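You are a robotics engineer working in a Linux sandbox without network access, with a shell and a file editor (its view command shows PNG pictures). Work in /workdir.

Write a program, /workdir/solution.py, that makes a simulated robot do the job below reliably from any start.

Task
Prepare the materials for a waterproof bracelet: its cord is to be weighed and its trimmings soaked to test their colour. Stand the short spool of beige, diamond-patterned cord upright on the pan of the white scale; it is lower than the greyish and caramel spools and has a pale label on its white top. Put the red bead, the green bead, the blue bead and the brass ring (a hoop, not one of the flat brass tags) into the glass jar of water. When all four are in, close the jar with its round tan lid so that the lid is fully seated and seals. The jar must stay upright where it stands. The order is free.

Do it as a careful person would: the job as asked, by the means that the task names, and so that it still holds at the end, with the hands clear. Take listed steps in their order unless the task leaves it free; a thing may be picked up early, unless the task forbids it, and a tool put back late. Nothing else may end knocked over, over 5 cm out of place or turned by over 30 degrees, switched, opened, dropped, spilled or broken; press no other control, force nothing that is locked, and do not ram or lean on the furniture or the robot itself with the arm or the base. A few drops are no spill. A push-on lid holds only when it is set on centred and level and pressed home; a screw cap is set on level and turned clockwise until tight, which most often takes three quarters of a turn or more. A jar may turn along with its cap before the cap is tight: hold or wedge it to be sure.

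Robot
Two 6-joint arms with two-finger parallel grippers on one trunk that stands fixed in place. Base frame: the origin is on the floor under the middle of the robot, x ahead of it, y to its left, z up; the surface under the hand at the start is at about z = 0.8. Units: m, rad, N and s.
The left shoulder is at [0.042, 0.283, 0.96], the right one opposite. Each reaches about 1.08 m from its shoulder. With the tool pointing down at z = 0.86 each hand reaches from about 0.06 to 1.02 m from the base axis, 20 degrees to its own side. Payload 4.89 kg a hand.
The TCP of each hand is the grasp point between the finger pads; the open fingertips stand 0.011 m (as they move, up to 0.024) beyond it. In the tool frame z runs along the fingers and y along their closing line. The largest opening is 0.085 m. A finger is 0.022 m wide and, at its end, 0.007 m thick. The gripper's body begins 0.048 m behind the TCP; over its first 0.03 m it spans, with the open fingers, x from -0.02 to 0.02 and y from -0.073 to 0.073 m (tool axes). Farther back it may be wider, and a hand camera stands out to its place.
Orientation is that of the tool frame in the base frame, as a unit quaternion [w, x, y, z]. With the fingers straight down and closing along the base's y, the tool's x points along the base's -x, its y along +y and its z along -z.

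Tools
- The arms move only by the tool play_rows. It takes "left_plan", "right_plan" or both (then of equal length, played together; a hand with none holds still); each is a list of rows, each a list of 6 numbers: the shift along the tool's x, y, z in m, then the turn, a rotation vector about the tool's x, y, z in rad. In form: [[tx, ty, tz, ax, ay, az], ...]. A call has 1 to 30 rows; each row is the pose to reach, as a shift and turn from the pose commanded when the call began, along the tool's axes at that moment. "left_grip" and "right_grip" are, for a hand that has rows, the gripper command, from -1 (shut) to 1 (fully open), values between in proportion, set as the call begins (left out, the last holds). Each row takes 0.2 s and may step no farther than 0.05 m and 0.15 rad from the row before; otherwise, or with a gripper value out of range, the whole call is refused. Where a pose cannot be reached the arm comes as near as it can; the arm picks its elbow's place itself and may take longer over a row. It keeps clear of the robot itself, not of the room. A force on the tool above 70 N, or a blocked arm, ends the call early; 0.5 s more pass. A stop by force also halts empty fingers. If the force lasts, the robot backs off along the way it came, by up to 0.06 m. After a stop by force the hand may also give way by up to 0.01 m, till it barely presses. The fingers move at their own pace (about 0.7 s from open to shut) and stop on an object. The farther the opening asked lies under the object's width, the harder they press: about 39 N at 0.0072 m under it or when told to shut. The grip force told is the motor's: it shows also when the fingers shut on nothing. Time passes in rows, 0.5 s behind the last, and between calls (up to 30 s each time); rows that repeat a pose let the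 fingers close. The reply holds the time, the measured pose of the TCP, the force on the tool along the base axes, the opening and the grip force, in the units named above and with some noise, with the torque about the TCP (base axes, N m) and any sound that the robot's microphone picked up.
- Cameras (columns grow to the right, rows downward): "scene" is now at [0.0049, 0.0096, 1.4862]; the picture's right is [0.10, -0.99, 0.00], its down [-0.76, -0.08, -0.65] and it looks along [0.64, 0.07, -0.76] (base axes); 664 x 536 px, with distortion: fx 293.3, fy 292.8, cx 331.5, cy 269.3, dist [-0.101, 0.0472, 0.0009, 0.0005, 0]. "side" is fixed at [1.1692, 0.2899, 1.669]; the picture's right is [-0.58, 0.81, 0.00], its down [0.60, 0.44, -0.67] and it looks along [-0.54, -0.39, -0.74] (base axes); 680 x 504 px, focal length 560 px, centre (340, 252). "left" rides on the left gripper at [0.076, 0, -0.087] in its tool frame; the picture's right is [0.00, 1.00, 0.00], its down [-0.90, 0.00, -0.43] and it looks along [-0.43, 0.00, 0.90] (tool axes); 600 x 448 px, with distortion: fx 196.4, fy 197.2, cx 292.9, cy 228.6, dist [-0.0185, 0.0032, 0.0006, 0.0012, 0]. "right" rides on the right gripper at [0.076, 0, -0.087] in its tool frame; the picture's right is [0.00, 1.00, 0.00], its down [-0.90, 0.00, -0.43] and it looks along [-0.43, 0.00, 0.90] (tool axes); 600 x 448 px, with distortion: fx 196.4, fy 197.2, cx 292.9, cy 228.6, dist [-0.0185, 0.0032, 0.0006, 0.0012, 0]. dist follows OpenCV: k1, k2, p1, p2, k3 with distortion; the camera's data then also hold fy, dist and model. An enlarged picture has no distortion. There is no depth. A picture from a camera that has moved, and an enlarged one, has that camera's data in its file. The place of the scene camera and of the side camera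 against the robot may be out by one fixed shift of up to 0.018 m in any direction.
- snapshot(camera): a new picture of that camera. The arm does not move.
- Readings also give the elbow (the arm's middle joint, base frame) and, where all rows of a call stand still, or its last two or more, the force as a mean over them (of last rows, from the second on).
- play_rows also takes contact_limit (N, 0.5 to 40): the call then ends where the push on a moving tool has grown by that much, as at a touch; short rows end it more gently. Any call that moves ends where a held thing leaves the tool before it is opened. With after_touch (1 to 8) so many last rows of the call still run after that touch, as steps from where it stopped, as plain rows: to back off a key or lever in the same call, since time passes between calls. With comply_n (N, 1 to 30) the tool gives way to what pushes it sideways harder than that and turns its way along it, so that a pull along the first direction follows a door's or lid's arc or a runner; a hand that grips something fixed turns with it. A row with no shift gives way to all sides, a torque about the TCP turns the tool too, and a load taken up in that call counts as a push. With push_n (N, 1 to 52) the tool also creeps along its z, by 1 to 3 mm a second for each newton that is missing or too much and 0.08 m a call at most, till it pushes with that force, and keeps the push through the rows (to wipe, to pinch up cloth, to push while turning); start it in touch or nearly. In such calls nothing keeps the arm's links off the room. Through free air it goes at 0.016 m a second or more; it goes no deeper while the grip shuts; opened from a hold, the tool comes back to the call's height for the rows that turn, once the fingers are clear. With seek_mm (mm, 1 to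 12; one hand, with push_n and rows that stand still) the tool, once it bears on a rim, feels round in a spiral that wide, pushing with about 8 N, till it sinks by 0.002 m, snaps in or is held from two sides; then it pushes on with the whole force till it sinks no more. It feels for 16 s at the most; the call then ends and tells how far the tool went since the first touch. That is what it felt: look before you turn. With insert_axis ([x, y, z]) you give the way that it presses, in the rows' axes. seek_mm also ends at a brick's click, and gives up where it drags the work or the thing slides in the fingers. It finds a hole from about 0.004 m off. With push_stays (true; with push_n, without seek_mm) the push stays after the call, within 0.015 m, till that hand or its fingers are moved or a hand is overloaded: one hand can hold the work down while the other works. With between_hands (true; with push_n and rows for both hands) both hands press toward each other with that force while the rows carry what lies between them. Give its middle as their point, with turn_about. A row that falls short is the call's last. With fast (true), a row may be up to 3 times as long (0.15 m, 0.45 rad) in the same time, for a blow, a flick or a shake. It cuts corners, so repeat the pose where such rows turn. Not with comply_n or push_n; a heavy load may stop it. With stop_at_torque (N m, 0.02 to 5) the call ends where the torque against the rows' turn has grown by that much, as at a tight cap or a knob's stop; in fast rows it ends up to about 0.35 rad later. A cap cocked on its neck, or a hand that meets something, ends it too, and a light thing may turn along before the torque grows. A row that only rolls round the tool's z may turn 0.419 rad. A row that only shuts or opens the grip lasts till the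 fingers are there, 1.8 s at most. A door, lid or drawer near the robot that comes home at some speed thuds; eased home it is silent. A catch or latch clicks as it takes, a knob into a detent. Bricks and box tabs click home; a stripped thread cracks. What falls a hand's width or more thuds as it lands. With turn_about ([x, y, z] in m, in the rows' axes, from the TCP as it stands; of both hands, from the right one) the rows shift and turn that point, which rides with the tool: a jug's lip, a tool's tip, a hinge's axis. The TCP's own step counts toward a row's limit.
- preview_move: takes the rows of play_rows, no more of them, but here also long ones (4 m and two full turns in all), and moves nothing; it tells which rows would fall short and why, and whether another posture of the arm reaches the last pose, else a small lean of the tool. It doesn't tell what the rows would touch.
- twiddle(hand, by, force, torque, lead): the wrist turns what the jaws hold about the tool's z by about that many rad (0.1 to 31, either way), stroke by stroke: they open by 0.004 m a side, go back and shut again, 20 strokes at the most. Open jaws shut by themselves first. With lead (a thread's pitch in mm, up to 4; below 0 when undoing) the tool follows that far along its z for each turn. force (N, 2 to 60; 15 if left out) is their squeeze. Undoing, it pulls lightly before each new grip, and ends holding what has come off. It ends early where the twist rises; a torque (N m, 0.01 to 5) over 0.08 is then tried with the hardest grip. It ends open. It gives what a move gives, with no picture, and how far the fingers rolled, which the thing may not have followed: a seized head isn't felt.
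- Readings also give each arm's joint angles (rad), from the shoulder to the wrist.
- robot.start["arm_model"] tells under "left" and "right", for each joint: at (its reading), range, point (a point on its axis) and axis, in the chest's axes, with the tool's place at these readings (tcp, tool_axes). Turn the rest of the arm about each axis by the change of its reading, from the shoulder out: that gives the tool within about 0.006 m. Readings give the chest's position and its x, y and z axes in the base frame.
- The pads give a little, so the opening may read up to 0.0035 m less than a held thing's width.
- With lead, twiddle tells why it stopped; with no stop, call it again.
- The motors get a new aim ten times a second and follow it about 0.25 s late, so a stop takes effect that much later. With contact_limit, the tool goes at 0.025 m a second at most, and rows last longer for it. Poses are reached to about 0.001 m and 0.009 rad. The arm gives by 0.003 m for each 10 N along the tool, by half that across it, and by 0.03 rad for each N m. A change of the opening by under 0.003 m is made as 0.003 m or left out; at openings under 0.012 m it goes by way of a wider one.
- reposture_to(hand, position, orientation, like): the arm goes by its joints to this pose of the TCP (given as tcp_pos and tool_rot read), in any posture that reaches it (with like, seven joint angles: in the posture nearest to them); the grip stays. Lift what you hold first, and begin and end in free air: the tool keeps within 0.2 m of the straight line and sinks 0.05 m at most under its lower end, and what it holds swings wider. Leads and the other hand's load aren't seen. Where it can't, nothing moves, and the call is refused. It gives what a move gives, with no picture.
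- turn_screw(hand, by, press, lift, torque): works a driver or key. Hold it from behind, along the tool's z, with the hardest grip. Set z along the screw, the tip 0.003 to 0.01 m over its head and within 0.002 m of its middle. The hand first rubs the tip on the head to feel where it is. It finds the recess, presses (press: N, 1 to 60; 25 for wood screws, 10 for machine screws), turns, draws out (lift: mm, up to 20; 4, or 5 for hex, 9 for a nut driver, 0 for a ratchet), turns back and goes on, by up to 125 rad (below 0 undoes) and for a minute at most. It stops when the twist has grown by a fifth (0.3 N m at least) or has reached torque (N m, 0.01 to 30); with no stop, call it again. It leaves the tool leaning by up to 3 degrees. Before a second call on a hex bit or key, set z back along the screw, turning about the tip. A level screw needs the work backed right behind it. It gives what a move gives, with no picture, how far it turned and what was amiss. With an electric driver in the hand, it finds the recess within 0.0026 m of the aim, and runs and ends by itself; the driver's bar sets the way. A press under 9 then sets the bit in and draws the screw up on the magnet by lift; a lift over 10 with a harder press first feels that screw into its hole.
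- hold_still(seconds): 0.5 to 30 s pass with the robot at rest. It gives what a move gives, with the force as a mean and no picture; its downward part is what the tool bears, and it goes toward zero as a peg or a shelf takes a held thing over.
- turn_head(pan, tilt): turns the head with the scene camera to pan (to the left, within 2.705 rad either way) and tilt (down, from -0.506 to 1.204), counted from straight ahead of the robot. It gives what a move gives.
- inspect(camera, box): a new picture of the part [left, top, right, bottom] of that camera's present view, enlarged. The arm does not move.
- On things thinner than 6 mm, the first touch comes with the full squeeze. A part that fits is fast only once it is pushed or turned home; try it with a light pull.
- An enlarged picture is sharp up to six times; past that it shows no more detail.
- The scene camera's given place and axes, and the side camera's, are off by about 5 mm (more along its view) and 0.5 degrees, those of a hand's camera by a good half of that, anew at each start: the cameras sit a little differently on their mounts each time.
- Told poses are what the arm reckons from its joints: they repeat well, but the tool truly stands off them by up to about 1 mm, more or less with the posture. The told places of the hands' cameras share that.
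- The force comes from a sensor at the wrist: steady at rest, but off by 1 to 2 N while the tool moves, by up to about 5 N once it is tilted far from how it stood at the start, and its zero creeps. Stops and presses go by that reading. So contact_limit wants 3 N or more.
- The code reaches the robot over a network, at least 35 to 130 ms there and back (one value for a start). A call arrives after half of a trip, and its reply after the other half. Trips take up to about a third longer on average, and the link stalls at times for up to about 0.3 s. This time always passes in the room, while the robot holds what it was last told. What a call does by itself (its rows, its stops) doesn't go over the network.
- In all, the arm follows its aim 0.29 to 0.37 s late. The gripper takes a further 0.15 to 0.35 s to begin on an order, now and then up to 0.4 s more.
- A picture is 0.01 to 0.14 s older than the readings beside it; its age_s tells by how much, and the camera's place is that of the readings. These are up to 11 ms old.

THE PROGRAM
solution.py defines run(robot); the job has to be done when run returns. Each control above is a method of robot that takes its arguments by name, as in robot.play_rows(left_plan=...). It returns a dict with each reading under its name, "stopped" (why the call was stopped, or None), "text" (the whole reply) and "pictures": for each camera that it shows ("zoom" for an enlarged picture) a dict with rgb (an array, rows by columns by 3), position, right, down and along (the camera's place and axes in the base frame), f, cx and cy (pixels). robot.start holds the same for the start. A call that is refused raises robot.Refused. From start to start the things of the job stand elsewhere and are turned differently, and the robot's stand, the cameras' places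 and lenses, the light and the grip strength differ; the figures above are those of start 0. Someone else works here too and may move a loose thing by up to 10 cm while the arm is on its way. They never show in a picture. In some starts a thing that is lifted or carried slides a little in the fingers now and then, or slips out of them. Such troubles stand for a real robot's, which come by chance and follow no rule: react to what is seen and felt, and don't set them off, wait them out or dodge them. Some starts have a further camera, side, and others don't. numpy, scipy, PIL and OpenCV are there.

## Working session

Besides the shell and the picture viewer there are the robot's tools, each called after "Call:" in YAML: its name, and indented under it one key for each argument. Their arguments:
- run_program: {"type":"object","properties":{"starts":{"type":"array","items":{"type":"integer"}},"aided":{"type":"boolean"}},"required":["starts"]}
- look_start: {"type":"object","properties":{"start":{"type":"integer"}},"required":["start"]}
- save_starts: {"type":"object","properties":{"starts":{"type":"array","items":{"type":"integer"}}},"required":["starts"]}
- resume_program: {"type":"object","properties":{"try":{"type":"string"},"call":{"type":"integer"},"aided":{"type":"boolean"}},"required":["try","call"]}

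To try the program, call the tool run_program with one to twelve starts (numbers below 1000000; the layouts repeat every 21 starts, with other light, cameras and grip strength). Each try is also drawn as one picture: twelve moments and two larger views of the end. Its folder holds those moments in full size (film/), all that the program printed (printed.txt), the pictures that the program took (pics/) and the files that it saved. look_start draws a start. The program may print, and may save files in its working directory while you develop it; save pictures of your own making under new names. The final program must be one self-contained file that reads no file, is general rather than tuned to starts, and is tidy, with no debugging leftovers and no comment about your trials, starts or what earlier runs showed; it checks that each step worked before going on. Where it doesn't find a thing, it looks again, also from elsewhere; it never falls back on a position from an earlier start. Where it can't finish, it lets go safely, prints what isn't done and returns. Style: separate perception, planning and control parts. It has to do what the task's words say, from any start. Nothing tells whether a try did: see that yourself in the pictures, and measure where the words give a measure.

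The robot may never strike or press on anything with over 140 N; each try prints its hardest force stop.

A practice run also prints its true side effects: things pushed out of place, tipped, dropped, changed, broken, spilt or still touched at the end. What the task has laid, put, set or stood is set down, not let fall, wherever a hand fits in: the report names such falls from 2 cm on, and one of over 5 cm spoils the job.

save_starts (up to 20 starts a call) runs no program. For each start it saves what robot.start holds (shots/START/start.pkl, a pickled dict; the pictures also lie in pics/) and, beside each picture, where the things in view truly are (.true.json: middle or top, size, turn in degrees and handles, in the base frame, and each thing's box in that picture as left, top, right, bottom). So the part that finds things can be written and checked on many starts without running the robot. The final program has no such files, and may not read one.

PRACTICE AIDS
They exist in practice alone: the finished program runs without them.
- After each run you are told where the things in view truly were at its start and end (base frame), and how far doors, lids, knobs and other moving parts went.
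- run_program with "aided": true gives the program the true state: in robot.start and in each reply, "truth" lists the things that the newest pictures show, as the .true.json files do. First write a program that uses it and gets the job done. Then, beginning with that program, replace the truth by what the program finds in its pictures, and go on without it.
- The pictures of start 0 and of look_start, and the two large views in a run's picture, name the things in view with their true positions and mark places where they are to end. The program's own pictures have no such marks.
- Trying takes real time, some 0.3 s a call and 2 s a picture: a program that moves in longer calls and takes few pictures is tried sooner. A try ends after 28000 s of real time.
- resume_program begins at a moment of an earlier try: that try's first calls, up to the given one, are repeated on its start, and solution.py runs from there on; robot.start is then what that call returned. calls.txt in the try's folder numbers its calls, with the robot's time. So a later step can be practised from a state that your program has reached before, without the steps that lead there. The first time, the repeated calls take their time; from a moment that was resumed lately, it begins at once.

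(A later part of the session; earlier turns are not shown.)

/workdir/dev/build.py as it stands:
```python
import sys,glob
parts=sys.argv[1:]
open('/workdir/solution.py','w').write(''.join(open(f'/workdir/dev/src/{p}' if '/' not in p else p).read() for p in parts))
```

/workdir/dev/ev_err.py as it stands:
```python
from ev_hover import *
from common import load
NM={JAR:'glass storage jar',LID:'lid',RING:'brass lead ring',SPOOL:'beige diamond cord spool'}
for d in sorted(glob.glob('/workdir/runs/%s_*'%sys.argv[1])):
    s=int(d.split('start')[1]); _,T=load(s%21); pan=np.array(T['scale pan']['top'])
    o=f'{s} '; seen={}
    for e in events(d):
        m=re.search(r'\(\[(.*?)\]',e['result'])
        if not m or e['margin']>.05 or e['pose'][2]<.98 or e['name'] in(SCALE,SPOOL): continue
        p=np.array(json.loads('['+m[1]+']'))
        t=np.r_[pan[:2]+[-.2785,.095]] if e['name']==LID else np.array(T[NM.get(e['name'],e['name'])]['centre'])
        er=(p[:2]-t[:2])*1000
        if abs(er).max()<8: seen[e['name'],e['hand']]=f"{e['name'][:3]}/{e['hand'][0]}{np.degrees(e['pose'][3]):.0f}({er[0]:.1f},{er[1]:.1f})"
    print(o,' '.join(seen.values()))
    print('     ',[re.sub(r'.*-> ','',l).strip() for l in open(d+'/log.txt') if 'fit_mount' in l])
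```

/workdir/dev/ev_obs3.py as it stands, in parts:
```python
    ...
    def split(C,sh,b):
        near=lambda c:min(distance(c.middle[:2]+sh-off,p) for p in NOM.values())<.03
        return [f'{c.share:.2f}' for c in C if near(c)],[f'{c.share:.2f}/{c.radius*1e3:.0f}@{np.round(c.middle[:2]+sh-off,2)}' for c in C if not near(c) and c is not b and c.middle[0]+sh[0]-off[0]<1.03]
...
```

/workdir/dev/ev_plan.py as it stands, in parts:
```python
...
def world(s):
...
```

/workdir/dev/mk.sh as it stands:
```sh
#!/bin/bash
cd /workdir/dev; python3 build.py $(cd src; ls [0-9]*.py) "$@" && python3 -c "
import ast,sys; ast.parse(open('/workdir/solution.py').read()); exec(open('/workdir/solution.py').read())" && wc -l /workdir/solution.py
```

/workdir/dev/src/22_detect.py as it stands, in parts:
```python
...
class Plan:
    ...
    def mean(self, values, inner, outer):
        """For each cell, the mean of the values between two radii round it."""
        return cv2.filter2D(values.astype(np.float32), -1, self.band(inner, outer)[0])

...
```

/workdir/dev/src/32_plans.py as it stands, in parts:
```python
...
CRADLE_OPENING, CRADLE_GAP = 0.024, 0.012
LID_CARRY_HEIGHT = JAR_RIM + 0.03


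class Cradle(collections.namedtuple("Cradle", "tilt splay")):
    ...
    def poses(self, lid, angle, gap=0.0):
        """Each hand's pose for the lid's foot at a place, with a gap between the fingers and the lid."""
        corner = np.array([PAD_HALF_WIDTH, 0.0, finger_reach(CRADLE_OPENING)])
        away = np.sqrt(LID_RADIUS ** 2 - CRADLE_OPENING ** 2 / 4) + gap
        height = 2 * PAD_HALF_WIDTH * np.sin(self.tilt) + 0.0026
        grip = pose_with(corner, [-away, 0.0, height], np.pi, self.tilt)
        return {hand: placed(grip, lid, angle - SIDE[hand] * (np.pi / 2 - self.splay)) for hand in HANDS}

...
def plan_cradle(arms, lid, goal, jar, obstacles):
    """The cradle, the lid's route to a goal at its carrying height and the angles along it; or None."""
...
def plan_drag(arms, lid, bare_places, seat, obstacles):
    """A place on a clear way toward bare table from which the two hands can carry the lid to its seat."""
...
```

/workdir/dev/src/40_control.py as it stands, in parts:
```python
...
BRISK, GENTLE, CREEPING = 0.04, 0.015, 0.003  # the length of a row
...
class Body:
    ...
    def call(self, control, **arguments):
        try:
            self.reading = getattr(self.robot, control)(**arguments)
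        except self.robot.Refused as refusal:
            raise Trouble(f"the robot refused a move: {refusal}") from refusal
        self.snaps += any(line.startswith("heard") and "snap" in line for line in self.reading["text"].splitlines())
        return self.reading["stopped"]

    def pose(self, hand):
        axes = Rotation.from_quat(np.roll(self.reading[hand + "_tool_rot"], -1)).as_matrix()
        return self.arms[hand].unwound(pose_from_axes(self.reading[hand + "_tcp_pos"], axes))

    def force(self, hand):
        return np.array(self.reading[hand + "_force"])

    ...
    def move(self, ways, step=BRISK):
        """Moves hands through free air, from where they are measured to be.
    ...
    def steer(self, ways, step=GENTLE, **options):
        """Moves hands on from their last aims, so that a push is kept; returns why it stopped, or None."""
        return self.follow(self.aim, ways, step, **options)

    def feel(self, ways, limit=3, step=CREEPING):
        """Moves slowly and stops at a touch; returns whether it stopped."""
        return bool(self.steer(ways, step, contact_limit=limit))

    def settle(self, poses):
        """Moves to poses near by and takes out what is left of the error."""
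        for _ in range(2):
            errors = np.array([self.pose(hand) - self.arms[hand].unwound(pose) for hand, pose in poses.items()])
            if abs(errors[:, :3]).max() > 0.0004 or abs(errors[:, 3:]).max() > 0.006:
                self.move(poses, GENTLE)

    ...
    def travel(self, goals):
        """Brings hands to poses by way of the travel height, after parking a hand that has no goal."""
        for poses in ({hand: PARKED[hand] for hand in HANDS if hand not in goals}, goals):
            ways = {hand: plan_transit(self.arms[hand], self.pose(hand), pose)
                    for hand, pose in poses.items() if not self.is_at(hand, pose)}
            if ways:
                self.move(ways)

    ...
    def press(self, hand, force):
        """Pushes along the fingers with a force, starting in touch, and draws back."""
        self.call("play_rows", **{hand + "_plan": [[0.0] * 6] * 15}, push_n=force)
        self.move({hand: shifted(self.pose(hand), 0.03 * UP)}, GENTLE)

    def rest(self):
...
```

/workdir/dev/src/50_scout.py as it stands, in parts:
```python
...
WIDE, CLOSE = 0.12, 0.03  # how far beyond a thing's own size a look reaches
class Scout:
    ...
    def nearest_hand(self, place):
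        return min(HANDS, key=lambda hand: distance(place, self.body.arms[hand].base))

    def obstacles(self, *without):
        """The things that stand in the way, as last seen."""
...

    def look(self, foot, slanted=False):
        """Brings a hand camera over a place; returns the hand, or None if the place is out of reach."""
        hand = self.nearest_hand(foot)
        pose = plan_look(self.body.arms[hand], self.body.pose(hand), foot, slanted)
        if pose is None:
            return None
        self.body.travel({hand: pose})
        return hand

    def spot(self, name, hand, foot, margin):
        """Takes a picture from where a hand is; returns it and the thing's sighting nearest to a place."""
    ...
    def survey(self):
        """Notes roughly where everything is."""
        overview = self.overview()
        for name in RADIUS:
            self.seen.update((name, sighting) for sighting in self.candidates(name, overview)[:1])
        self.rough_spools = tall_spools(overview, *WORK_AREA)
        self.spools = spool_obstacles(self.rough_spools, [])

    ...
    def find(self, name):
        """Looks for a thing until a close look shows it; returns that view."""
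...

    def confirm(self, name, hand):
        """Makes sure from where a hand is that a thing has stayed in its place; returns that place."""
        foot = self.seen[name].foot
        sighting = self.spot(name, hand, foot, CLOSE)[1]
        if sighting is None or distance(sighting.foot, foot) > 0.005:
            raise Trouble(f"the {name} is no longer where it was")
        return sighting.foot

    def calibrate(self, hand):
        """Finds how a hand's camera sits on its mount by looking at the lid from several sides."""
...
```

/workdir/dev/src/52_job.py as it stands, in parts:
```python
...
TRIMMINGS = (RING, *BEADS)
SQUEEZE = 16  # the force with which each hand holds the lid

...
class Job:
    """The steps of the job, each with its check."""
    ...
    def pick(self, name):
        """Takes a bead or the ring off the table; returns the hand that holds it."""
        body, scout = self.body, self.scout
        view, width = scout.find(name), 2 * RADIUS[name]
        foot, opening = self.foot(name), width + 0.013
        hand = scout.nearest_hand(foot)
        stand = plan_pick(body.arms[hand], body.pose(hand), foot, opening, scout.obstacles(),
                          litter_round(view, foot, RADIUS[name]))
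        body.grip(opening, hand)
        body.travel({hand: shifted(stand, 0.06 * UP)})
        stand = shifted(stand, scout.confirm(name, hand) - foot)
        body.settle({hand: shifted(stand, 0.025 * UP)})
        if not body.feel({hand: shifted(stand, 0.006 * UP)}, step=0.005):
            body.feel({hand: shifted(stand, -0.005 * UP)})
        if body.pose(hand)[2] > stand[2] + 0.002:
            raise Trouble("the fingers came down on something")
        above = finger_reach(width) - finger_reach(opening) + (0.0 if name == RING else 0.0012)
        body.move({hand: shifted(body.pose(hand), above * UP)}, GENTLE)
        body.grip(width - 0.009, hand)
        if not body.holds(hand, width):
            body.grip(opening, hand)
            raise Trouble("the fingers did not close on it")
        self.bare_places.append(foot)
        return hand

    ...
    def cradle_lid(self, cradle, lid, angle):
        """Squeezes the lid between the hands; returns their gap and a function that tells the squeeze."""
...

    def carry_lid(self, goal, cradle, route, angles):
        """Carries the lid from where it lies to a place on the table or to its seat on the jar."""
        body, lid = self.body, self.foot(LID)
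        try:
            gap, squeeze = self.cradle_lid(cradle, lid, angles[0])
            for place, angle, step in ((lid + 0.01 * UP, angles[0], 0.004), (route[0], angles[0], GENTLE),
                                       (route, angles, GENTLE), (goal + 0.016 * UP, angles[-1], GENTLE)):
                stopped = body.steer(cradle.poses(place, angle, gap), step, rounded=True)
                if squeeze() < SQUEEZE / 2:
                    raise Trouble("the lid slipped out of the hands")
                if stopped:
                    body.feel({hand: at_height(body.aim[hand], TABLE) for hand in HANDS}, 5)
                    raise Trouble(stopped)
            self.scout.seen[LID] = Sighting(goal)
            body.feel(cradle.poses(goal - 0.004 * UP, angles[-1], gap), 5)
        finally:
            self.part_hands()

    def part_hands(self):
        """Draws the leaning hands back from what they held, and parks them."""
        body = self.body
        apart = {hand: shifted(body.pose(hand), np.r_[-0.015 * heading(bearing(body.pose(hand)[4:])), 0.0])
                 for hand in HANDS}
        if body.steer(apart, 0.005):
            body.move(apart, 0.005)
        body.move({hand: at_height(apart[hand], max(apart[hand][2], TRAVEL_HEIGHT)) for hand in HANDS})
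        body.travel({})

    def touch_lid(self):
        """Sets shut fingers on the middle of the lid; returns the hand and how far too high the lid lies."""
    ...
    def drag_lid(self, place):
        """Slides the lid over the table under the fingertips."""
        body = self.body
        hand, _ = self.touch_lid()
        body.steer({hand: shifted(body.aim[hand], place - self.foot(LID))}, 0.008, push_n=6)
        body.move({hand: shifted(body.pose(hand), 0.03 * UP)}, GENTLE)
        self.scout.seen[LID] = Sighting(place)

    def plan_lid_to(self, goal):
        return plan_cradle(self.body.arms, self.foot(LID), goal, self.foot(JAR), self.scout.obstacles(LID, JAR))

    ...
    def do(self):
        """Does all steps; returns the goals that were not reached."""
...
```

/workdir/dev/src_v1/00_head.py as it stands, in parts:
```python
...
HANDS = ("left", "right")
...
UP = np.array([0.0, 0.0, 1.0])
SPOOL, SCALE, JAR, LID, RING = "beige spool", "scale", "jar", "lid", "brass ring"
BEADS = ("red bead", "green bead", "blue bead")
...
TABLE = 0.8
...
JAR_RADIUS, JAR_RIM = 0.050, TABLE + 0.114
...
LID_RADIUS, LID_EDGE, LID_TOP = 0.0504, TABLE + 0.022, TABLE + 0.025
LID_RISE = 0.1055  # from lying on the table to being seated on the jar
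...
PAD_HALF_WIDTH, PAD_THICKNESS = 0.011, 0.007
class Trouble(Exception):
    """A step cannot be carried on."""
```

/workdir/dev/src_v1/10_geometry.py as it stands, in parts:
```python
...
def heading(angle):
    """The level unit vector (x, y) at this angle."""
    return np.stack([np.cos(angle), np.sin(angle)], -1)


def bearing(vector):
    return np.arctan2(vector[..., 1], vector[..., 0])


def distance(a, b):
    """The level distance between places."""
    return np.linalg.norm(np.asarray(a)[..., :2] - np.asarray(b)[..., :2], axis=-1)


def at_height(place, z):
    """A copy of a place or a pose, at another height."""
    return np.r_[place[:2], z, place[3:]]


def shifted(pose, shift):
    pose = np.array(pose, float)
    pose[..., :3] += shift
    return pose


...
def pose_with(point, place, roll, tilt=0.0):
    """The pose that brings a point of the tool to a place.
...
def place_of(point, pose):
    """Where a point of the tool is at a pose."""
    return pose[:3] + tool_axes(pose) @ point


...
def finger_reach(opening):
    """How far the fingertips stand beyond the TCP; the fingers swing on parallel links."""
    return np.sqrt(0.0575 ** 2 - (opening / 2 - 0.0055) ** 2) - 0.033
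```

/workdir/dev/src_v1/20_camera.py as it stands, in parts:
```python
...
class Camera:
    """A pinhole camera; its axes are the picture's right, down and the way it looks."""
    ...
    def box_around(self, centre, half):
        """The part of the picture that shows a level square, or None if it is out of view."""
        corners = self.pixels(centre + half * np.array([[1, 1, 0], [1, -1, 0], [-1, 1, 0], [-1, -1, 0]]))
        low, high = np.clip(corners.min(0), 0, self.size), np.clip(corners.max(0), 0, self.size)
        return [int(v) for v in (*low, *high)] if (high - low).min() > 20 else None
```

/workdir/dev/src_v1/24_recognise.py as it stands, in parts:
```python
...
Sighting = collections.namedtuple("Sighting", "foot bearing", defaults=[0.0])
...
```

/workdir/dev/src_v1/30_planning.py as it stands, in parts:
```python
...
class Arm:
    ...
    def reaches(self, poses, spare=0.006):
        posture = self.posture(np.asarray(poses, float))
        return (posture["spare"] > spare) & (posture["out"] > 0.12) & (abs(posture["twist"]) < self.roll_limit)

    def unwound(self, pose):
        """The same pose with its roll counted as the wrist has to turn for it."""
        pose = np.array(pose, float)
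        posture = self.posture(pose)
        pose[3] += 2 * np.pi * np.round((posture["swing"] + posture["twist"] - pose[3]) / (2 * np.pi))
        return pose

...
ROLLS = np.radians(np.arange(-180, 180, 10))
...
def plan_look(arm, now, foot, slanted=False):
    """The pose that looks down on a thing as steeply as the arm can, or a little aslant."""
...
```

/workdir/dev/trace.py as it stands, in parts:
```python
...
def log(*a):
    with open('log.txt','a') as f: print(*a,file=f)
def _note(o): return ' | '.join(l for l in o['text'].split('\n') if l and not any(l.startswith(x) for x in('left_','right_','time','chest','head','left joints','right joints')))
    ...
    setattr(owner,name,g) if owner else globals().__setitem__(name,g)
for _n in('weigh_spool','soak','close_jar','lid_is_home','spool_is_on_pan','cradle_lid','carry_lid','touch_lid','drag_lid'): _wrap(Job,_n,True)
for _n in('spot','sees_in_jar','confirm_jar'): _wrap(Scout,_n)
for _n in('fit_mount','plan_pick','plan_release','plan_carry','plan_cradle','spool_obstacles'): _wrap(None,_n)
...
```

```bash
cd /workdir/dev; sed -i "s/pan=np.array(T\['scale pan'\]\['top'\])/pan=np.array(T['scale pan'].get('top',T['scale pan'].get('centre')))/" ev_err.py; python3 ev_err.py 021 | tail -14; python3 ev_err.py 017 | grep -v '^  '; python3 - <<'EOF'
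from ev_hover import *
F=[]
for d in sorted(glob.glob('/workdir/runs/021_*')):
    L=open(d+'/log.txt').read().split('\n'); P=[f for f in sorted(glob.glob(d+'/pics/*.png'),key=lambda f:int(f.split('/')[-1].split('_')[0])) if '/000_' not in f]
    k=0
    for i,l in enumerate(L):
        if 'picture' in l:
            if 'confirm_jar' in L[i+1]: F.append(P[k]); break
            k+=1
ims=[]
for f in F:
    im=cv2.imread(f); h,w=im.shape[:2]; ims.append(cv2.resize(im[int(h*.62):,int(w*.25):int(w*.85)],(300,180)))
cv2.imwrite('/workdir/dev/a.png',np.vstack([np.hstack(ims[:5]),np.hstack(ims[5:])]))
EOF
```

```text
108  lid/r0(-0.1,-0.9) jar/r-0(-0.1,0.0) bra/r150(-0.2,-1.2) red/l0(-1.5,-0.6) gre/l0(-0.8,-0.3) blu/l0(-1.1,-0.2)
      ['([0.003, 0.0, 0.0021], [0.0056, -0.0072, 0.0024], 0.0002)', '([-0.0001, 0.0018, 0.0037], [0.0013, -0.0051, 0.0005], 0.0002)']
109  lid/r0(1.2,-2.0) jar/r-0(0.9,-2.4) bra/r-140(1.2,-1.6) red/l0(0.1,0.2) gre/l-0(0.4,0.0) blu/l0(0.2,0.2)
      ['([0.0001, -0.0, 0.0017], [-0.0015, -0.005, -0.0037], 0.0001)', '([0.0006, -0.0008, -0.0024], [0.0006, 0.0001, 0.0], 0.0001)']
110  lid/r-0(-0.7,-1.3) jar/r0(-0.8,-1.7) bra/l0(0.0,0.0) red/l-0(0.1,-0.3) gre/l0(1.1,-0.2) blu/r0(-0.7,-1.3)
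      ['([0.0007, -0.0019, -0.0004], [-0.0041, -0.0034, -0.0005], 0.0002)', '([-0.0038, -0.0002, -0.0004], [-0.001, 0.0095, 0.0014], 0.0005)']
111  lid/r0(-0.7,-1.0) jar/l-0(0.0,0.1) bra/l0(-1.0,0.0) red/l0(-1.0,0.1) gre/l-0(-0.8,0.0) blu/l0(-0.7,-0.1)
      ['([0.0033, 0.0034, -0.002], [0.0021, 0.0022, 0.0039], 0.0001)', '([0.0058, -0.0017, -0.0022], [-0.0041, -0.0014, 0.0043], 0.0001)']
112  lid/r0(0.4,-1.3) jar/l0(-0.7,-0.4) bra/r-0(-2.4,-1.8) red/l0(-0.3,-0.3) gre/l-0(0.2,-0.3) blu/l0(-0.3,-0.3)
      ['([-0.003, 0.0002, 0.002], [-0.0051, -0.0011, 0.0038], 0.0002)', '([0.0007, 0.0023, -0.0066], [0.003, -0.0046, 0.003], 0.0002)']
113  lid/r0(-0.7,1.1) jar/l0(-0.5,0.1) bra/l0(-0.6,-0.2) jar/r0(0.7,0.5) red/l0(-0.2,0.0) gre/l0(0.3,0.1) blu/l0(0.0,-0.2)
      ['([-0.0018, -0.001, -0.0001], [-0.0005, -0.0012, -0.001], 0.0002)', '([-0.0045, -0.0007, 0.0082], [0.0053, 0.0004, -0.0017], 0.0001)']
114  lid/r0(0.0,0.3) jar/l-0(-0.9,0.0) bra/r-70(0.4,0.4) red/l0(-1.1,-0.3) gre/l-0(-0.9,-0.4) blu/l-0(-0.6,-0.2)
      ['([-0.0024, -0.0019, 0.0008], [0.0051, 0.0025, -0.0085], 0.0002)', '([-0.0019, -0.0029, 0.0064], [0.0076, 0.0018, -0.0033], 0.0002)']
42  lid/r-0(-5.1,6.4) jar/r-10(0.5,-0.1) bra/r160(-0.6,-0.2) red/l-0(-0.2,0.2) gre/l-0(0.1,0.2) blu/r-10(-0.6,-0.3)
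47  lid/r-0(-4.3,-4.3) jar/r0(0.1,-1.5) bra/l0(-0.2,0.8) red/l1(0.0,0.8) gre/l0(0.2,0.7) blu/r-0(-1.1,-0.8)
54  lid/r-0(-0.6,-3.3) jar/l80(0.0,1.3) bra/l0(-0.6,1.0) gre/l0(-0.4,0.5) blu/l80(-0.2,0.3)
61  lid/r140(-0.3,0.8) jar/r-0(-0.2,1.0) bra/r160(-0.6,1.4) red/l0(-0.2,1.3) gre/l-0(0.8,0.1) blu/l-0(0.2,0.8)
```

View /workdir/dev/a.png

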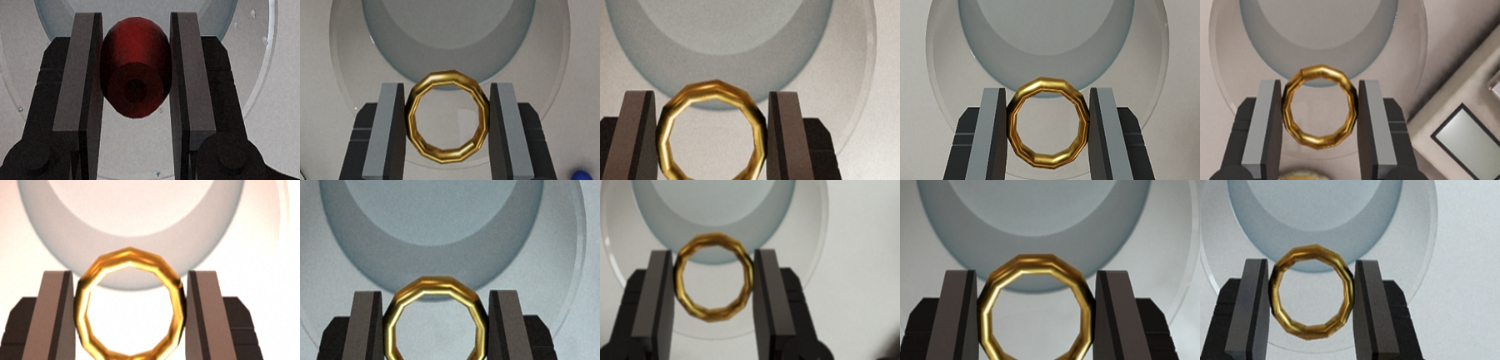

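```bash
cd /workdir; cat > dev/exp4.py <<'EOF'

def run(robot):
    job=Job(robot); body,scout=job.body,job.scout; scout.survey(); scout.calibrate('right'); scout.calibrate('left')
    scout.find(SCALE); scout.find(LID); home=job.foot(LID); cam=Camera(robot.start['pictures']['scene'])
    def both(name):
        out=[]
        for h in HANDS:
            foot=job.foot(name); body.travel({h:plan_look(body.arms[h],body.pose(h),foot)})
            out.append(scout.spot(name,h,foot,CLOSE)[1].foot)
        log('RES both',name,((out[0]-out[1])*1000).round(1)); scout.seen[name]=Sighting(np.mean(out,0))
    for off in ((3,0),(0,3),(-4,0),(0,-4),(1.5,1.5)):
        scout.find(LID); both(LID); scout.find(JAR); both(JAR)
        seat=at_height(job.foot(JAR),TABLE+LID_RISE)+np.r_[off,0]/1000
        body.snaps=0; job.carry_lid(seat,*job.plan_lid_to(seat))
        robot.inspect(camera='scene',box=cam.box_around(seat,0.09)); log('picture scene')
        scout.find(LID); log('RES =====',off,'snaps',body.snaps,'seen',((job.foot(LID)-job.foot(JAR))[:2]*1000).round(1))
        hand,proud=job.touch_lid(); log('RES proud',round(proud*1000,1))
        if not body.snaps:
            body.call('play_rows',**{hand+'_plan':[[0.0]*6]*15},push_n=30,seek_mm=4); log('RES seek',body.snaps,_note(body.reading)[:400])
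            body.move({hand:shifted(body.pose(hand),0.03*UP)},GENTLE)
            scout.find(LID); hand,proud=job.touch_lid(); log('RES proud',round(proud*1000,1))
        if not body.snaps:
            body.steer({hand:shifted(body.pose(hand),-0.014*UP)},CREEPING); log('RES hard',body.snaps,body.force(hand),_note(body.reading)[:200])
            body.move({hand:shifted(body.pose(hand),0.03*UP)},GENTLE)
            hand,proud=job.touch_lid(); log('RES proud',round(proud*1000,1))
        scout.find(LID); job.carry_lid(home,*job.plan_lid_to(home))
    scout.find(LID); job.drag_lid(home+[-0.05,-0.04,0]); scout.find(LID); log('RES drag',((job.foot(LID)-home)*1000).round(1))
EOF
dev/mk.sh /workdir/dev/trace.py /workdir/dev/exp4.py
```

```text
1449 /workdir/solution.py
```

Call:
run_program:
  starts: [110,109]
  aided: true

```text
start 110: the program ran to its end; ended at 1068 s after 528 calls; force stops 0; side effects: none; picture: runs/022_start110/film.png
truly, at the start (base frame, m): beige diamond cord spool middle [0.876, 0.111, 0.843], turned 0.0 degrees; scale pan top [0.828, -0.275, 0.844], turned -90.0 degrees; red bead middle [0.555, 0.296, 0.808], turned 11.0 degrees; glass storage jar middle [0.604, -0.032, 0.857], turned 155.0 degrees; green bead middle [0.614, 0.295, 0.808], turned -49.0 degrees; blue bead middle [0.403, -0.12, 0.808], turned -18.0 degrees; brass lead ring middle [0.396, 0.056, 0.802], turned 120.0 degrees; lid middle [0.55, -0.18, 0.813], turned -90.0 degrees; scale's ON key middle [0.713, -0.285, 0.838], slid to -0.0 (shut 0.0, open 0.004); scale's ZERO key middle [0.713, -0.313, 0.838], slid to -0.0 (shut 0.0, open 0.004); scale's gram and metre key middle [0.713, -0.341, 0.838], slid to -0.0 (shut 0.0, open 0.004); pink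 camouflage cord spool middle [0.728, 0.218, 0.859], turned -63.0 degrees; cord scale middle [0.795, -0.275, 0.815], turned -90.0 degrees; white cord spool middle [0.747, 0.366, 0.856], turned -90.0 degrees; scale pan middle [0.828, -0.275, 0.841], slid to -0.0 (shut -0.002, open 0.008); pink camouflage cord end middle [0.784, 0.222, 0.804]
truly, at the end (base frame, m): beige diamond cord spool middle [0.876, 0.111, 0.843], turned 0.0 degrees; scale pan top [0.828, -0.275, 0.844], turned -90.0 degrees; red bead middle [0.555, 0.296, 0.808], turned 11.0 degrees; glass storage jar middle [0.609, -0.049, 0.857], turned 152.0 degrees; green bead middle [0.614, 0.295, 0.808], turned -49.0 degrees; blue bead middle [0.403, -0.12, 0.808], turned -18.0 degrees; brass lead ring middle [0.396, 0.056, 0.802], turned 120.0 degrees; lid middle [0.5, -0.22, 0.813], turned -100.0 degrees; scale's ON key middle [0.713, -0.285, 0.838], slid to -0.0 (shut 0.0, open 0.004); scale's ZERO key middle [0.713, -0.313, 0.838], slid to -0.0 (shut 0.0, open 0.004); scale's gram and metre key middle [0.713, -0.341, 0.838], slid to -0.0 (shut 0.0, open 0.004); cord scale middle [0.795, -0.275, 0.815], turned -90.0 degrees; scale pan middle [0.828, -0.275, 0.841], slid to -0.0 (shut -0.002, open 0.008); sealer's switch middle [0.732, -0.554, 0.858], slid to 0.0 (shut 0.0, open 0.016); sealer's wire guard middle [0.797, -0.525, 0.882], turned to -0.0 degrees (shut 0.0, open 105.0)
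truly, parts that move: scale's ON key slides from 0 (shut) to 4 (open) mm: -0 at the start, -0 to -0 on the way, -0 at the end; scale's ZERO key slides from 0 (shut) to 4 (open) mm: -0 at the start, -0 to -0 on the way, -0 at the end; scale's gram and metre key slides from 0 (shut) to 4 (open) mm: -0 at the start, -0 to -0 on the way, -0 at the end; scale pan slides from -2 (shut) to 8 (open) mm: -0 at the start, -0 to -0 on the way, -0 at the end; sealer's switch slides from 0 (shut) to 16 (open) mm: 0 at the start, 0 to 0 on the way, 0 at the end; press lever turns from 0 (shut) to 72 (open) degrees: -0 at the start, -0 to -0 on the way, -0 at the end; sealer's wire guard turns from 0 (shut) to 105 (open) degrees: -0 at the start, -0 to -0 on the way, -0 at the end; press ram slides from -1 (shut) to 24 (open) mm: 0 at the start, 0 to 0 on the way, 0 at the end

start 109: the program ran to its end; ended at 1070 s after 538 calls; force stops 0; side effects: none; picture: runs/022_start109/film.png
truly, at the start (base frame, m): beige diamond cord spool middle [0.96, -0.009, 0.843], turned -93.0 degrees; scale pan top [0.928, -0.375, 0.844], turned -90.0 degrees; red bead middle [0.519, 0.062, 0.808], turned 132.0 degrees; glass storage jar middle [0.819, -0.161, 0.857], turned 47.0 degrees; green bead middle [0.607, 0.38, 0.808], turned -151.0 degrees; blue bead middle [0.588, 0.138, 0.808], turned 49.0 degrees; brass lead ring middle [0.612, -0.012, 0.802], turned 67.0 degrees; lid middle [0.65, -0.28, 0.813], turned -90.0 degrees
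truly, at the end (base frame, m): beige diamond cord spool middle [0.96, -0.009, 0.843], turned -93.0 degrees; scale pan top [0.928, -0.375, 0.844], turned -90.0 degrees; red bead middle [0.519, 0.062, 0.808], turned 132.0 degrees; glass storage jar middle [0.826, -0.166, 0.857], turned 48.0 degrees; green bead middle [0.607, 0.38, 0.808], turned -151.0 degrees; blue bead middle [0.588, 0.138, 0.808], turned 49.0 degrees; brass lead ring middle [0.612, -0.012, 0.802], turned 67.0 degrees; lid middle [0.6, -0.32, 0.813], turned -88.0 degrees; scale's ON key middle [0.813, -0.385, 0.838], slid to -0.0 (shut 0.0, open 0.004); scale's ZERO key middle [0.813, -0.413, 0.838], slid to -0.0 (shut 0.0, open 0.004); scale's gram and metre key middle [0.813, -0.441, 0.838], slid to -0.0 (shut 0.0, open 0.004); cord scale middle [0.895, -0.375, 0.815], turned -90.0 degrees; scale pan middle [0.928, -0.375, 0.841], slid to -0.0 (shut -0.002, open 0.008); sealer's switch middle [0.832, -0.654, 0.858], slid to 0.0 (shut 0.0, open 0.016); sealer's wire guard middle [0.897, -0.625, 0.882], turned to -0.0 degrees (shut 0.0, open 105.0)
truly, parts that move: scale's ON key slides from 0 (shut) to 4 (open) mm: -0 at the start, -0 to -0 on the way, -0 at the end; scale's ZERO key slides from 0 (shut) to 4 (open) mm: -0 at the start, -0 to -0 on the way, -0 at the end; scale's gram and metre key slides from 0 (shut) to 4 (open) mm: -0 at the start, -0 to -0 on the way, -0 at the end; scale pan slides from -2 (shut) to 8 (open) mm: -0 at the start, -0 to -0 on the way, -0 at the end; sealer's wire guard turns from 0 (shut) to 105 (open) degrees: -0 at the start, -0 to -0 on the way, -0 at the end; sealer's switch slides from 0 (shut) to 16 (open) mm: 0 at the start, 0 to 0 on the way, 0 at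 the end; jig's thumb screw turns from 0 (shut) to 90 (open) degrees: 0 at the start, 0 to 0 on the way, 0 at the end; jig's sliding post slides from 0 (shut) to 80 (open) mm: 0 at the start, 0 to 0 on the way, 0 at the end
```

```bash
cd /workdir/runs; for s in 110 109; do echo "## $s"; grep -E "^(RES|!!|Trace|.*Error)|contact_limit=5" 022_start$s/log.txt | sed -E 's/.*l[0-9]+:\[[^,]*,[^,]*,([^,]*),.*r[0-9]+:\[[^,]*,[^,]*,([^,]*),[^F]*F[^ ]* w[^ ]*(.{0,30}).*/   low \1 \2 \3/' | grep -v "low 0.8" | cut -c1-300; done
```

```text
## 110
RES both lid [1.  1.1 0. ]
RES both jar [0.9 1.5 0. ]
   low 0.9414 0.9424  stopped in row 7 (right hand)
RES ===== (3, 0) snaps 0 seen [ 3.1 -1.7]
RES proud 6.2
RES seek 0 the right tool went since the first touch: [-0.003, -0.0037, -0.0007]
RES proud 6.1
RES hard 0 [-5.  -2.7 26.9] 
RES proud 6.0
RES both lid [0.7 1.5 0. ]
RES both jar [1.3 1.7 0. ]
   low 0.9334 0.934  heard: snap | stopped in row 
RES ===== (0, 3) snaps 1 seen [-0.9 -0.4]
RES proud -1.4
RES both lid [1.  1.2 0. ]
RES both jar [1.3 1.4 0. ]
   low 0.9422 0.9408  stopped in row 7 (left hand):
RES ===== (-4, 0) snaps 0 seen [-3.  -1.1]
RES proud 5.4
RES seek 0 the right tool went since the first touch: [-0.0006, -0.0003, 0.0001]
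RES proud 5.5
RES hard 0 [-4.1 -2.8 29.1] 
RES proud 5.1
RES both lid [0.9 0.9 0. ]
RES both jar [0.5 2.1 0. ]
   low 0.9397 0.9428  stopped in row 7 (right hand)
RES ===== (0, -4) snaps 0 seen [ 0.5 -4.5]
RES proud 5.1
RES seek 0 the right tool went since the first touch: [-0.0007, -0.0044, -0.0014]
RES proud 4.9
RES hard 0 [-6.2 -2.7 27. ] 
RES proud 4.9
RES both lid [1.4 0.9 0. ]
RES both jar [1.4 1.3 0. ]
   low 0.9335 0.9339  heard: snap | stopped in row 
RES ===== (1.5, 1.5) snaps 1 seen [ 0.9 -0.4]
RES proud -1.5
RES drag [-49.5 -39.7   0. ]
## 109
RES both lid [-1.3  2.   0. ]
RES both jar [-1.3  1.6  0. ]
   low 0.9421 0.9421  stopped in row 6 (right hand)
RES ===== (3, 0) snaps 0 seen [ 4.  -2.2]
RES proud 7.0
RES seek 0 the right tool went since the first touch: [-0.0074, -0.0024, -0.0034]
RES proud 6.8
RES hard 0 [-3.9 -0.3 23.1] 
RES proud 6.7
RES both lid [-1.4  1.8  0. ]
RES both jar [-1.3  1.4  0. ]
   low 0.941 0.9391  stopped in row 7 (left hand):
RES ===== (0, 3) snaps 0 seen [2.2 0.6]
RES proud 4.7
RES seek 1 the right tool went since the first touch: [-0.0045, 0.0006, -0.0046] | heard: snap
RES proud -0.0
RES both lid [-1.4  2.2  0. ]
RES both jar [-1.7  1.3  0. ]
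   low 0.939 0.9412  stopped in row 7 (right hand)
RES ===== (-4, 0) snaps 0 seen [-1.5 -1.6]
RES proud 4.9
RES seek 1 the right tool went since the first touch: [0.0014, 0.0012, -0.0045] | heard: snap | stopped in row 15 (right hand): it sank and bears again, or is held from two sides; the commanded pose is now the measured one
RES proud -0.0
RES both lid [-1.8  1.7  0. ]
RES both jar [-1.   1.5  0. ]
   low 0.9408 0.9434  stopped in row 6 (right hand)
RES ===== (0, -4) snaps 0 seen [ 1.4 -4.3]
RES proud 7.0
RES seek 0 the right tool went since the first touch: [-0.0052, -0.0042, 0.0]
RES proud 6.9
RES hard 0 [-4.2 -0.8 23.3] 
RES proud 6.7
RES both lid [-1.4  1.9  0. ]
RES both jar [-1.3  1.3  0. ]
   low 0.9328 0.935  heard: snap | stopped in row 
RES ===== (1.5, 1.5) snaps 1 seen [ 0.7 -0.4]
RES proud -1.1
RES drag [-49.9 -40.    0. ]
```

```bash
cd /workdir/dev; cat > ev_mid.py <<'EOF'
from ev_hover import *
C=np.array([PAD_HALF_WIDTH,0,finger_reach(CRADLE_OPENING)])
def mid(l):
    P=[np.array(json.loads(p)) for h,p in re.findall(r' ([lr])\d+:(\[[^\]]*\])',l)]
    q=[place_of(C,p) for p in P]; return np.mean(q,0), q[0][2]-q[1][2]
for d in sorted(glob.glob('/workdir/runs/%s_*'%sys.argv[1])):
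    L=open(d+'/log.txt').read().split('\n')
    for i,l in enumerate(L):
        m=re.match(r'>> carry_lid\((\[.*?\])',l)
        if m: goal=np.array(json.loads(m[1]))
        m=re.match(r'>> cradle_lid\(\(.*?\), (\[.*?\]), (.*)\)',l)
        if m: lid=np.array(json.loads(m[1])); ang=float(m[2])
        if ' hold ' in l: m0=mid(l)[0]
        if l.startswith('   cradle_lid'): m1,t1=mid(L[i-1])
        if 'contact_limit=5' in l and goal[2]>.9 and 'contact_limit=5' not in L[i-1]:
            m2,t2=mid(L[i-1]); print(d[-3:],round(np.degrees(ang)),'before',((m0-lid)[:2]*1e3).round(1),'squeezed',((m1-lid)[:2]*1e3).round(1),'hover',((m2-goal)[:2]*1e3).round(1),'tilt',round((t2-t1)*1e3,1),'snap' in l)
EOF
python3 ev_mid.py 021; python3 ev_mid.py 022
```

```text
105 0 before [0.1 0.1] squeezed [0.6 0.1] hover [ 1.2 -0.9] tilt 0.3 True
106 0 before [-0.1  0.1] squeezed [0.7 0.4] hover [1.  0.4] tilt 1.0 True
107 -50 before [ 0.1 -0.4] squeezed [1. 1.] hover [1.3 1. ] tilt 2.5 True
108 0 before [-0.1  0.4] squeezed [ 0.6 -0.2] hover [ 1.3 -0.5] tilt 2.8 False
109 0 before [-0.3  0. ] squeezed [ 0.7 -0.3] hover [0.4 0.2] tilt -0.7 False
110 35 before [-0.2 -0. ] squeezed [ 1.1 -0.7] hover [ 0.6 -0.4] tilt -1.0 False
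111 0 before [ 0.1 -0.1] squeezed [ 1.  -0.1] hover [ 1.2 -0. ] tilt -1.3 True
112 0 before [-0.   0.3] squeezed [0.3 0.1] hover [ 1.2 -1.1] tilt 2.3 True
113 75 before [ 0.1 -0.1] squeezed [ 0.4 -0.4] hover [-0.  -1.3] tilt -0.9 False
114 0 before [-0.4  0.2] squeezed [ 0.2 -0.1] hover [0.3 0.1] tilt -0.8 True
109 0 before [-0.2 -0.2] squeezed [ 0.8 -0.5] hover [ 0.9 -0.5] tilt 0.3 False
109 0 before [-0.1 -0.3] squeezed [ 1.3 -0.3] hover [ 2.  -0.7] tilt 1.2 False
109 0 before [0.2 0.3] squeezed [ 1.1 -0.5] hover [ 1.2 -1.1] tilt -1.3 False
109 0 before [ 0.3 -0.2] squeezed [ 0.9 -0.2] hover [1.3 0.1] tilt -0.8 False
109 0 before [0.  0.4] squeezed [1.1 0.4] hover [0.6 0.5] tilt -1.2 True
110 35 before [0.4 0.3] squeezed [ 1.1 -0.6] hover [ 1.8 -1.1] tilt 0.3 False
110 35 before [ 0.4 -0.1] squeezed [ 0.9 -0.7] hover [ 0.9 -0.7] tilt 0.0 True
110 35 before [-0.2 -0.1] squeezed [ 0.8 -0.6] hover [ 0.6 -0.2] tilt -1.4 False
110 35 before [-0.1  0.2] squeezed [ 0.5 -0.7] hover [ 0.4 -0.2] tilt -0.7 False
110 35 before [ 0.2 -0.3] squeezed [ 0.9 -0.9] hover [-0.2 -1.2] tilt -1.5 True
```

```bash
cd /workdir/dev/src; python3 - <<'EOF'
def sub(f,a,b,n=1):
    s=open(f).read(); assert s.count(a)>=1,(f,a); open(f,'w').write(s.replace(a,b,n))

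# planning
sub('32_plans.py','''LID_CARRY_HEIGHT = JAR_RIM + 0.03
''','''CRADLE_CORNER = np.array([PAD_HALF_WIDTH, 0.0, finger_reach(CRADLE_OPENING)])  # what touches the lid
LID_CARRY_HEIGHT = JAR_RIM + 0.03
''')
sub('32_plans.py','''        corner = np.array([PAD_HALF_WIDTH, 0.0, finger_reach(CRADLE_OPENING)])
        away''','''        away''')
sub('32_plans.py','grip = pose_with(corner, [-away, 0.0, height]','grip = pose_with(CRADLE_CORNER, [-away, 0.0, height]')
s=open('32_plans.py').read().rstrip('\n')+'''


def plan_nudge(arm, now, lid, jar):
    """The two poses between which shut fingers push a lid that rests on the rim to the jar's middle, or None."""
    outward = bearing(lid - jar)
    radii = LID_RADIUS + PAD_HALF_WIDTH + np.array([distance(lid, jar) + 0.007, -0.001])
    tips = [np.r_[jar[:2] + radius * heading(outward), JAR_RIM + 0.005] for radius in radii]
    ways = [np.array([arm.unwound(pose_with(finger_reach(0.0) * UP, tip, roll)) for tip in tips])
            for roll in (outward, outward + np.pi)]
    ways = [way for way in ways if arm.reaches([*way, shifted(way[0], 0.035 * UP)]).all()]
    return min(ways, key=lambda way: abs(way[0, 3] - now[3]), default=None)
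'''
open('32_plans.py','w').write(s)

# control
sub('40_control.py','''        """Pushes along the fingers with a force, starting in touch, and draws back."""
        self.call("play_rows", **{hand + "_plan": [[0.0] * 6] * 15}, push_n=force)
        self.move({hand: shifted(self.pose(hand), 0.03 * UP)}, GENTLE)
''','''        """Pushes down from a touch until the push has grown to a force, and draws back."""
        touch = self.aim[hand]
        self.feel({hand: shifted(touch, -0.025 * UP)}, force)
        self.move({hand: shifted(touch, 0.02 * UP)}, GENTLE)
''')

# scout
sub('50_scout.py','''    def look(self, foot, slanted=False):
        """Brings a hand camera over a place; returns the hand, or None if the place is out of reach."""
        hand = self.nearest_hand(foot)
''','''    def look(self, foot, slanted=False, hand=None):
        """Brings a hand camera over a place; returns the hand, or None if the place is out of reach."""
        hand = hand or self.nearest_hand(foot)
''')
sub('50_scout.py','''    def confirm(self, name, hand):''','''    def between_hands(self, name):
        """The mean of the places at which the two arms, each a little off, reckon a thing that has been found."""
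        foot = self.seen[name].foot
        other = next(hand for hand in HANDS if hand != self.nearest_hand(foot))
        sighting = self.spot(name, other, foot, CLOSE)[1] if self.look(foot, hand=other) else None
        return (foot + sighting.foot) / 2 if sighting and np.linalg.norm(sighting.foot - foot) < 0.005 else foot

    def confirm(self, name, hand):''')

# job
sub('52_job.py','''        above = finger_reach(width) - finger_reach(opening) + (0.0 if name == RING else 0.0012)
        body.move({hand: shifted(body.pose(hand), above * UP)}, GENTLE)
''','''        if name in BEADS:  # the thin ring is taken with the fingertips on the table
            body.move({hand: shifted(body.pose(hand), 0.002 * UP)}, GENTLE)
''')
s=open('52_job.py').read()
i=s.index('    def carry_lid('); j=s.index('    def part_hands(')
s=s[:i]+'''    def carry_lid(self, lid, goal, cradle, route, angles):
        """Carries the lid from where it lies to a place on the table or to its seat on the jar."""
        body = self.body
        try:
            gap, squeeze = self.cradle_lid(cradle, lid, angles[0])
            for place, angle, step in ((lid + 0.01 * UP, angles[0], 0.004), (route[0], angles[0], GENTLE),
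                                       (route, angles, GENTLE), (goal + 0.016 * UP, angles[-1], GENTLE)):
                stopped = body.steer(cradle.poses(place, angle, gap), step, rounded=True)
                if squeeze() < SQUEEZE / 2:
                    raise Trouble("the lid slipped out of the hands")
                if stopped:
                    body.feel({hand: at_height(body.aim[hand], TABLE) for hand in HANDS}, 5)
                    raise Trouble(stopped)
            self.scout.seen[LID] = Sighting(goal)
            self.centre_lid(goal)
            body.feel({hand: shifted(body.aim[hand], -0.02 * UP) for hand in HANDS}, 5)
        finally:
            self.part_hands()

    def centre_lid(self, goal):
        """Takes out what the arms give under the squeeze, so that the held lid is level and over its goal."""
        body = self.body
        for _ in range(3):
            corners = {hand: place_of(CRADLE_CORNER, body.pose(hand)) for hand in HANDS}
            middle = np.mean(list(corners.values()), axis=0)
            errors = {hand: np.r_[(goal - middle)[:2], middle[2] - corners[hand][2]] for hand in HANDS}
            if np.abs(list(errors.values())).max() < 0.0005:
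                break
            body.steer({hand: shifted(body.aim[hand], errors[hand]) for hand in HANDS}, CREEPING)

'''+s[j:]
i=s.index('    def plan_lid_to('); j=s.index('    def do(')
s=s[:i]+'''    def plan_lid(self, lid, goal):
        return plan_cradle(self.body.arms, lid, goal, self.foot(JAR), self.scout.obstacles(LID, JAR))

    def put_lid_on(self):
        """Sets the lid on the jar, after sliding it to where both hands fit round it if need be."""
        scout = self.scout
        scout.find(JAR)
        seat = at_height(scout.between_hands(JAR), TABLE + LID_RISE)
        if not self.plan_lid(self.foot(LID), seat):
            self.drag_lid(plan_drag(self.body.arms, self.foot(LID), self.bare_places, seat, scout.obstacles(LID, JAR)))
            scout.find(LID)
        lid = scout.between_hands(LID)
        plan = self.plan_lid(lid, seat)
        if not plan:
            raise Trouble("the two hands cannot get round the lid")
        self.bare_places.append(lid)
        self.body.snaps = 0
        self.carry_lid(lid, seat, *plan)

    def take_lid_off(self):
        """Lays a lid that will not go home back on the table."""
        self.scout.find(LID)
        for place in reversed(self.bare_places):
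            plan = self.plan_lid(self.foot(LID), place)
            if plan:
                return self.carry_lid(self.foot(LID), place, *plan)
        raise Trouble("there is no place for the lid")

    def nudge_lid(self, hand):
        """Pushes a lid that rests on the rim sideways into the jar's mouth."""
        body = self.body
        way = plan_nudge(body.arms[hand], body.pose(hand), self.foot(LID), self.foot(JAR))
        if way is not None:
            body.move({hand: [shifted(body.pose(hand), 0.02 * UP), shifted(way[0], 0.035 * UP)]})
            body.feel({hand: way[0]}, step=0.005)
            body.settle({hand: way[0]})
            body.feel({hand: way[1]}, 5)
            body.move({hand: [way[0], shifted(way[0], 0.035 * UP)]}, GENTLE)

    def seat_lid(self):
        """Presses the lid home once it lies in the jar's mouth; returns whether it has snapped in."""
        for _ in range(4):
            self.scout.find(LID)
            if not self.lid_is_on_jar():
                raise Trouble("the lid is not on the jar")
            hand, proud = self.touch_lid()
            if proud < 0.003:
                self.body.press(hand, PRESS)
                if self.body.snaps:
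                    return True
            else:
                self.nudge_lid(hand)
        return False

    def lid_is_on_jar(self):
        return self.foot(LID)[2] > TABLE and distance(self.foot(LID), self.foot(JAR)) < JAR_RADIUS

    def close_jar(self):
        self.scout.find(LID)
        if not self.lid_is_on_jar():
            self.put_lid_on()
        if not self.seat_lid():
            self.take_lid_off()

    def lid_is_home(self):
        return self.body.snaps > 0 and self.lid_is_on_jar() and self.touch_lid()[1] < 0.002

'''+s[j:]
s=s.replace('SQUEEZE = 16  # the force with which each hand holds the lid','SQUEEZE, PRESS = 16, 32  # the forces with which the lid is held and pressed home')
open('52_job.py','w').write(s)
sub('../trace.py',"'touch_lid','drag_lid')","'touch_lid','drag_lid','nudge_lid','centre_lid','take_lid_off')")
sub('../trace.py',"'confirm_jar')","'confirm_jar','between_hands')")
EOF
cd ..; cat > ev_plan4.py <<'EOF'
from ev_plan import *
for s in range(21):
    arms,P,fix,yaw=world(s); J=P[JAR]; h=min(HANDS,key=lambda h:distance(J,arms[h].base))
    print(s,J[:2],''.join('.' if plan_nudge(arms[h],np.zeros(6),J+np.r_[.003*heading(a),0],J) is not None else 'X' for a in ROLLS), [plan_look(arms[g],np.zeros(6),J)[4:].round(1).tolist() for g in HANDS])
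EOF
python3 ev_plan4.py; cat > exp4.py <<'EOF'

def run(robot):
    job=Job(robot); body,scout=job.body,job.scout; scout.survey(); scout.calibrate('right'); scout.calibrate('left')
    scout.find(SCALE)
    for off in ((3,0),(0,3),(-4,0),(0,-6),(0,0),(0,0)):
        scout.find(JAR); seat=at_height(scout.between_hands(JAR),TABLE+LID_RISE)+np.r_[off,0]/1000
        scout.find(LID); lid=scout.between_hands(LID); job.bare_places.append(lid)
        log('RES =====',off,job.foot(JAR).round(4))
        body.snaps=0; job.carry_lid(lid,seat,*job.plan_lid(lid,seat))
        log('RES seated',body.snaps,job.seat_lid(),job.lid_is_home())
        job.take_lid_off()
EOF
cd ..; dev/mk.sh /workdir/dev/trace.py /workdir/dev/exp4.py
```

```text
0 [ 0.802 -0.097] ...................XXX.............. [[-0.0, -0.0], [-0.0, 0.0]]
1 [ 0.834 -0.045] .............XXXXXXXXXXXXXXXX....... [[-0.0, -0.0], [-0.0, 0.0]]
2 [ 0.566 -0.106] .................................... [[-0.0, -0.0], [-0.0, -0.0]]
3 [ 0.73  -0.135] .................................... [[-0.0, -0.0], [-0.0, -0.0]]
4 [ 0.819 -0.161] .................................... [[-0.0, -0.4], [-0.0, 0.0]]
5 [ 0.604 -0.032] .................................... [[-0.0, -0.0], [-0.0, -0.0]]
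6 [0.649 0.101] .................................... [[-0.0, -0.0], [-0.0, -0.0]]
7 [0.772 0.05 ] .................................... [[-0.0, -0.0], [-0.0, 0.0]]
8 [ 0.584 -0.001] .................................... [[-0.0, -0.0], [-0.0, -0.0]]
9 [0.672 0.098] .................................... [[-0.0, -0.0], [-0.0, -0.0]]
10 [0.527 0.16 ] .................................... [[-0.0, -0.0], [-0.0, -0.0]]
11 [0.609 0.113] .................................... [[-0.0, -0.0], [-0.0, -0.0]]
12 [0.896 0.137] .......XXXXXXXXXXXXXXXXXXX.......... [[-0.0, -0.0], [0.2, 0.3]]
13 [ 0.821 -0.051] ...............XXXXXXXXXXXXX........ [[-0.0, -0.0], [-0.0, 0.0]]
14 [ 0.571 -0.091] .................................... [[-0.0, -0.0], [-0.0, -0.0]]
15 [ 0.675 -0.042] .................................... [[-0.0, -0.0], [-0.0, -0.0]]
16 [ 0.808 -0.103] ..................XXXXX............. [[-0.0, -0.0], [-0.0, 0.0]]
17 [ 0.781 -0.12 ] .................................... [[-0.0, -0.0], [-0.0, -0.0]]
18 [ 0.492 -0.027] .................................... [[-0.0, -0.0], [-0.0, -0.0]]
19 [ 0.65 -0.05] .................................... [[-0.0, -0.0], [-0.0, -0.0]]
20 [ 0.751 -0.01 ] .................................... [[-0.0, -0.0], [-0.0, -0.0]]
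1487 /workdir/solution.py
```

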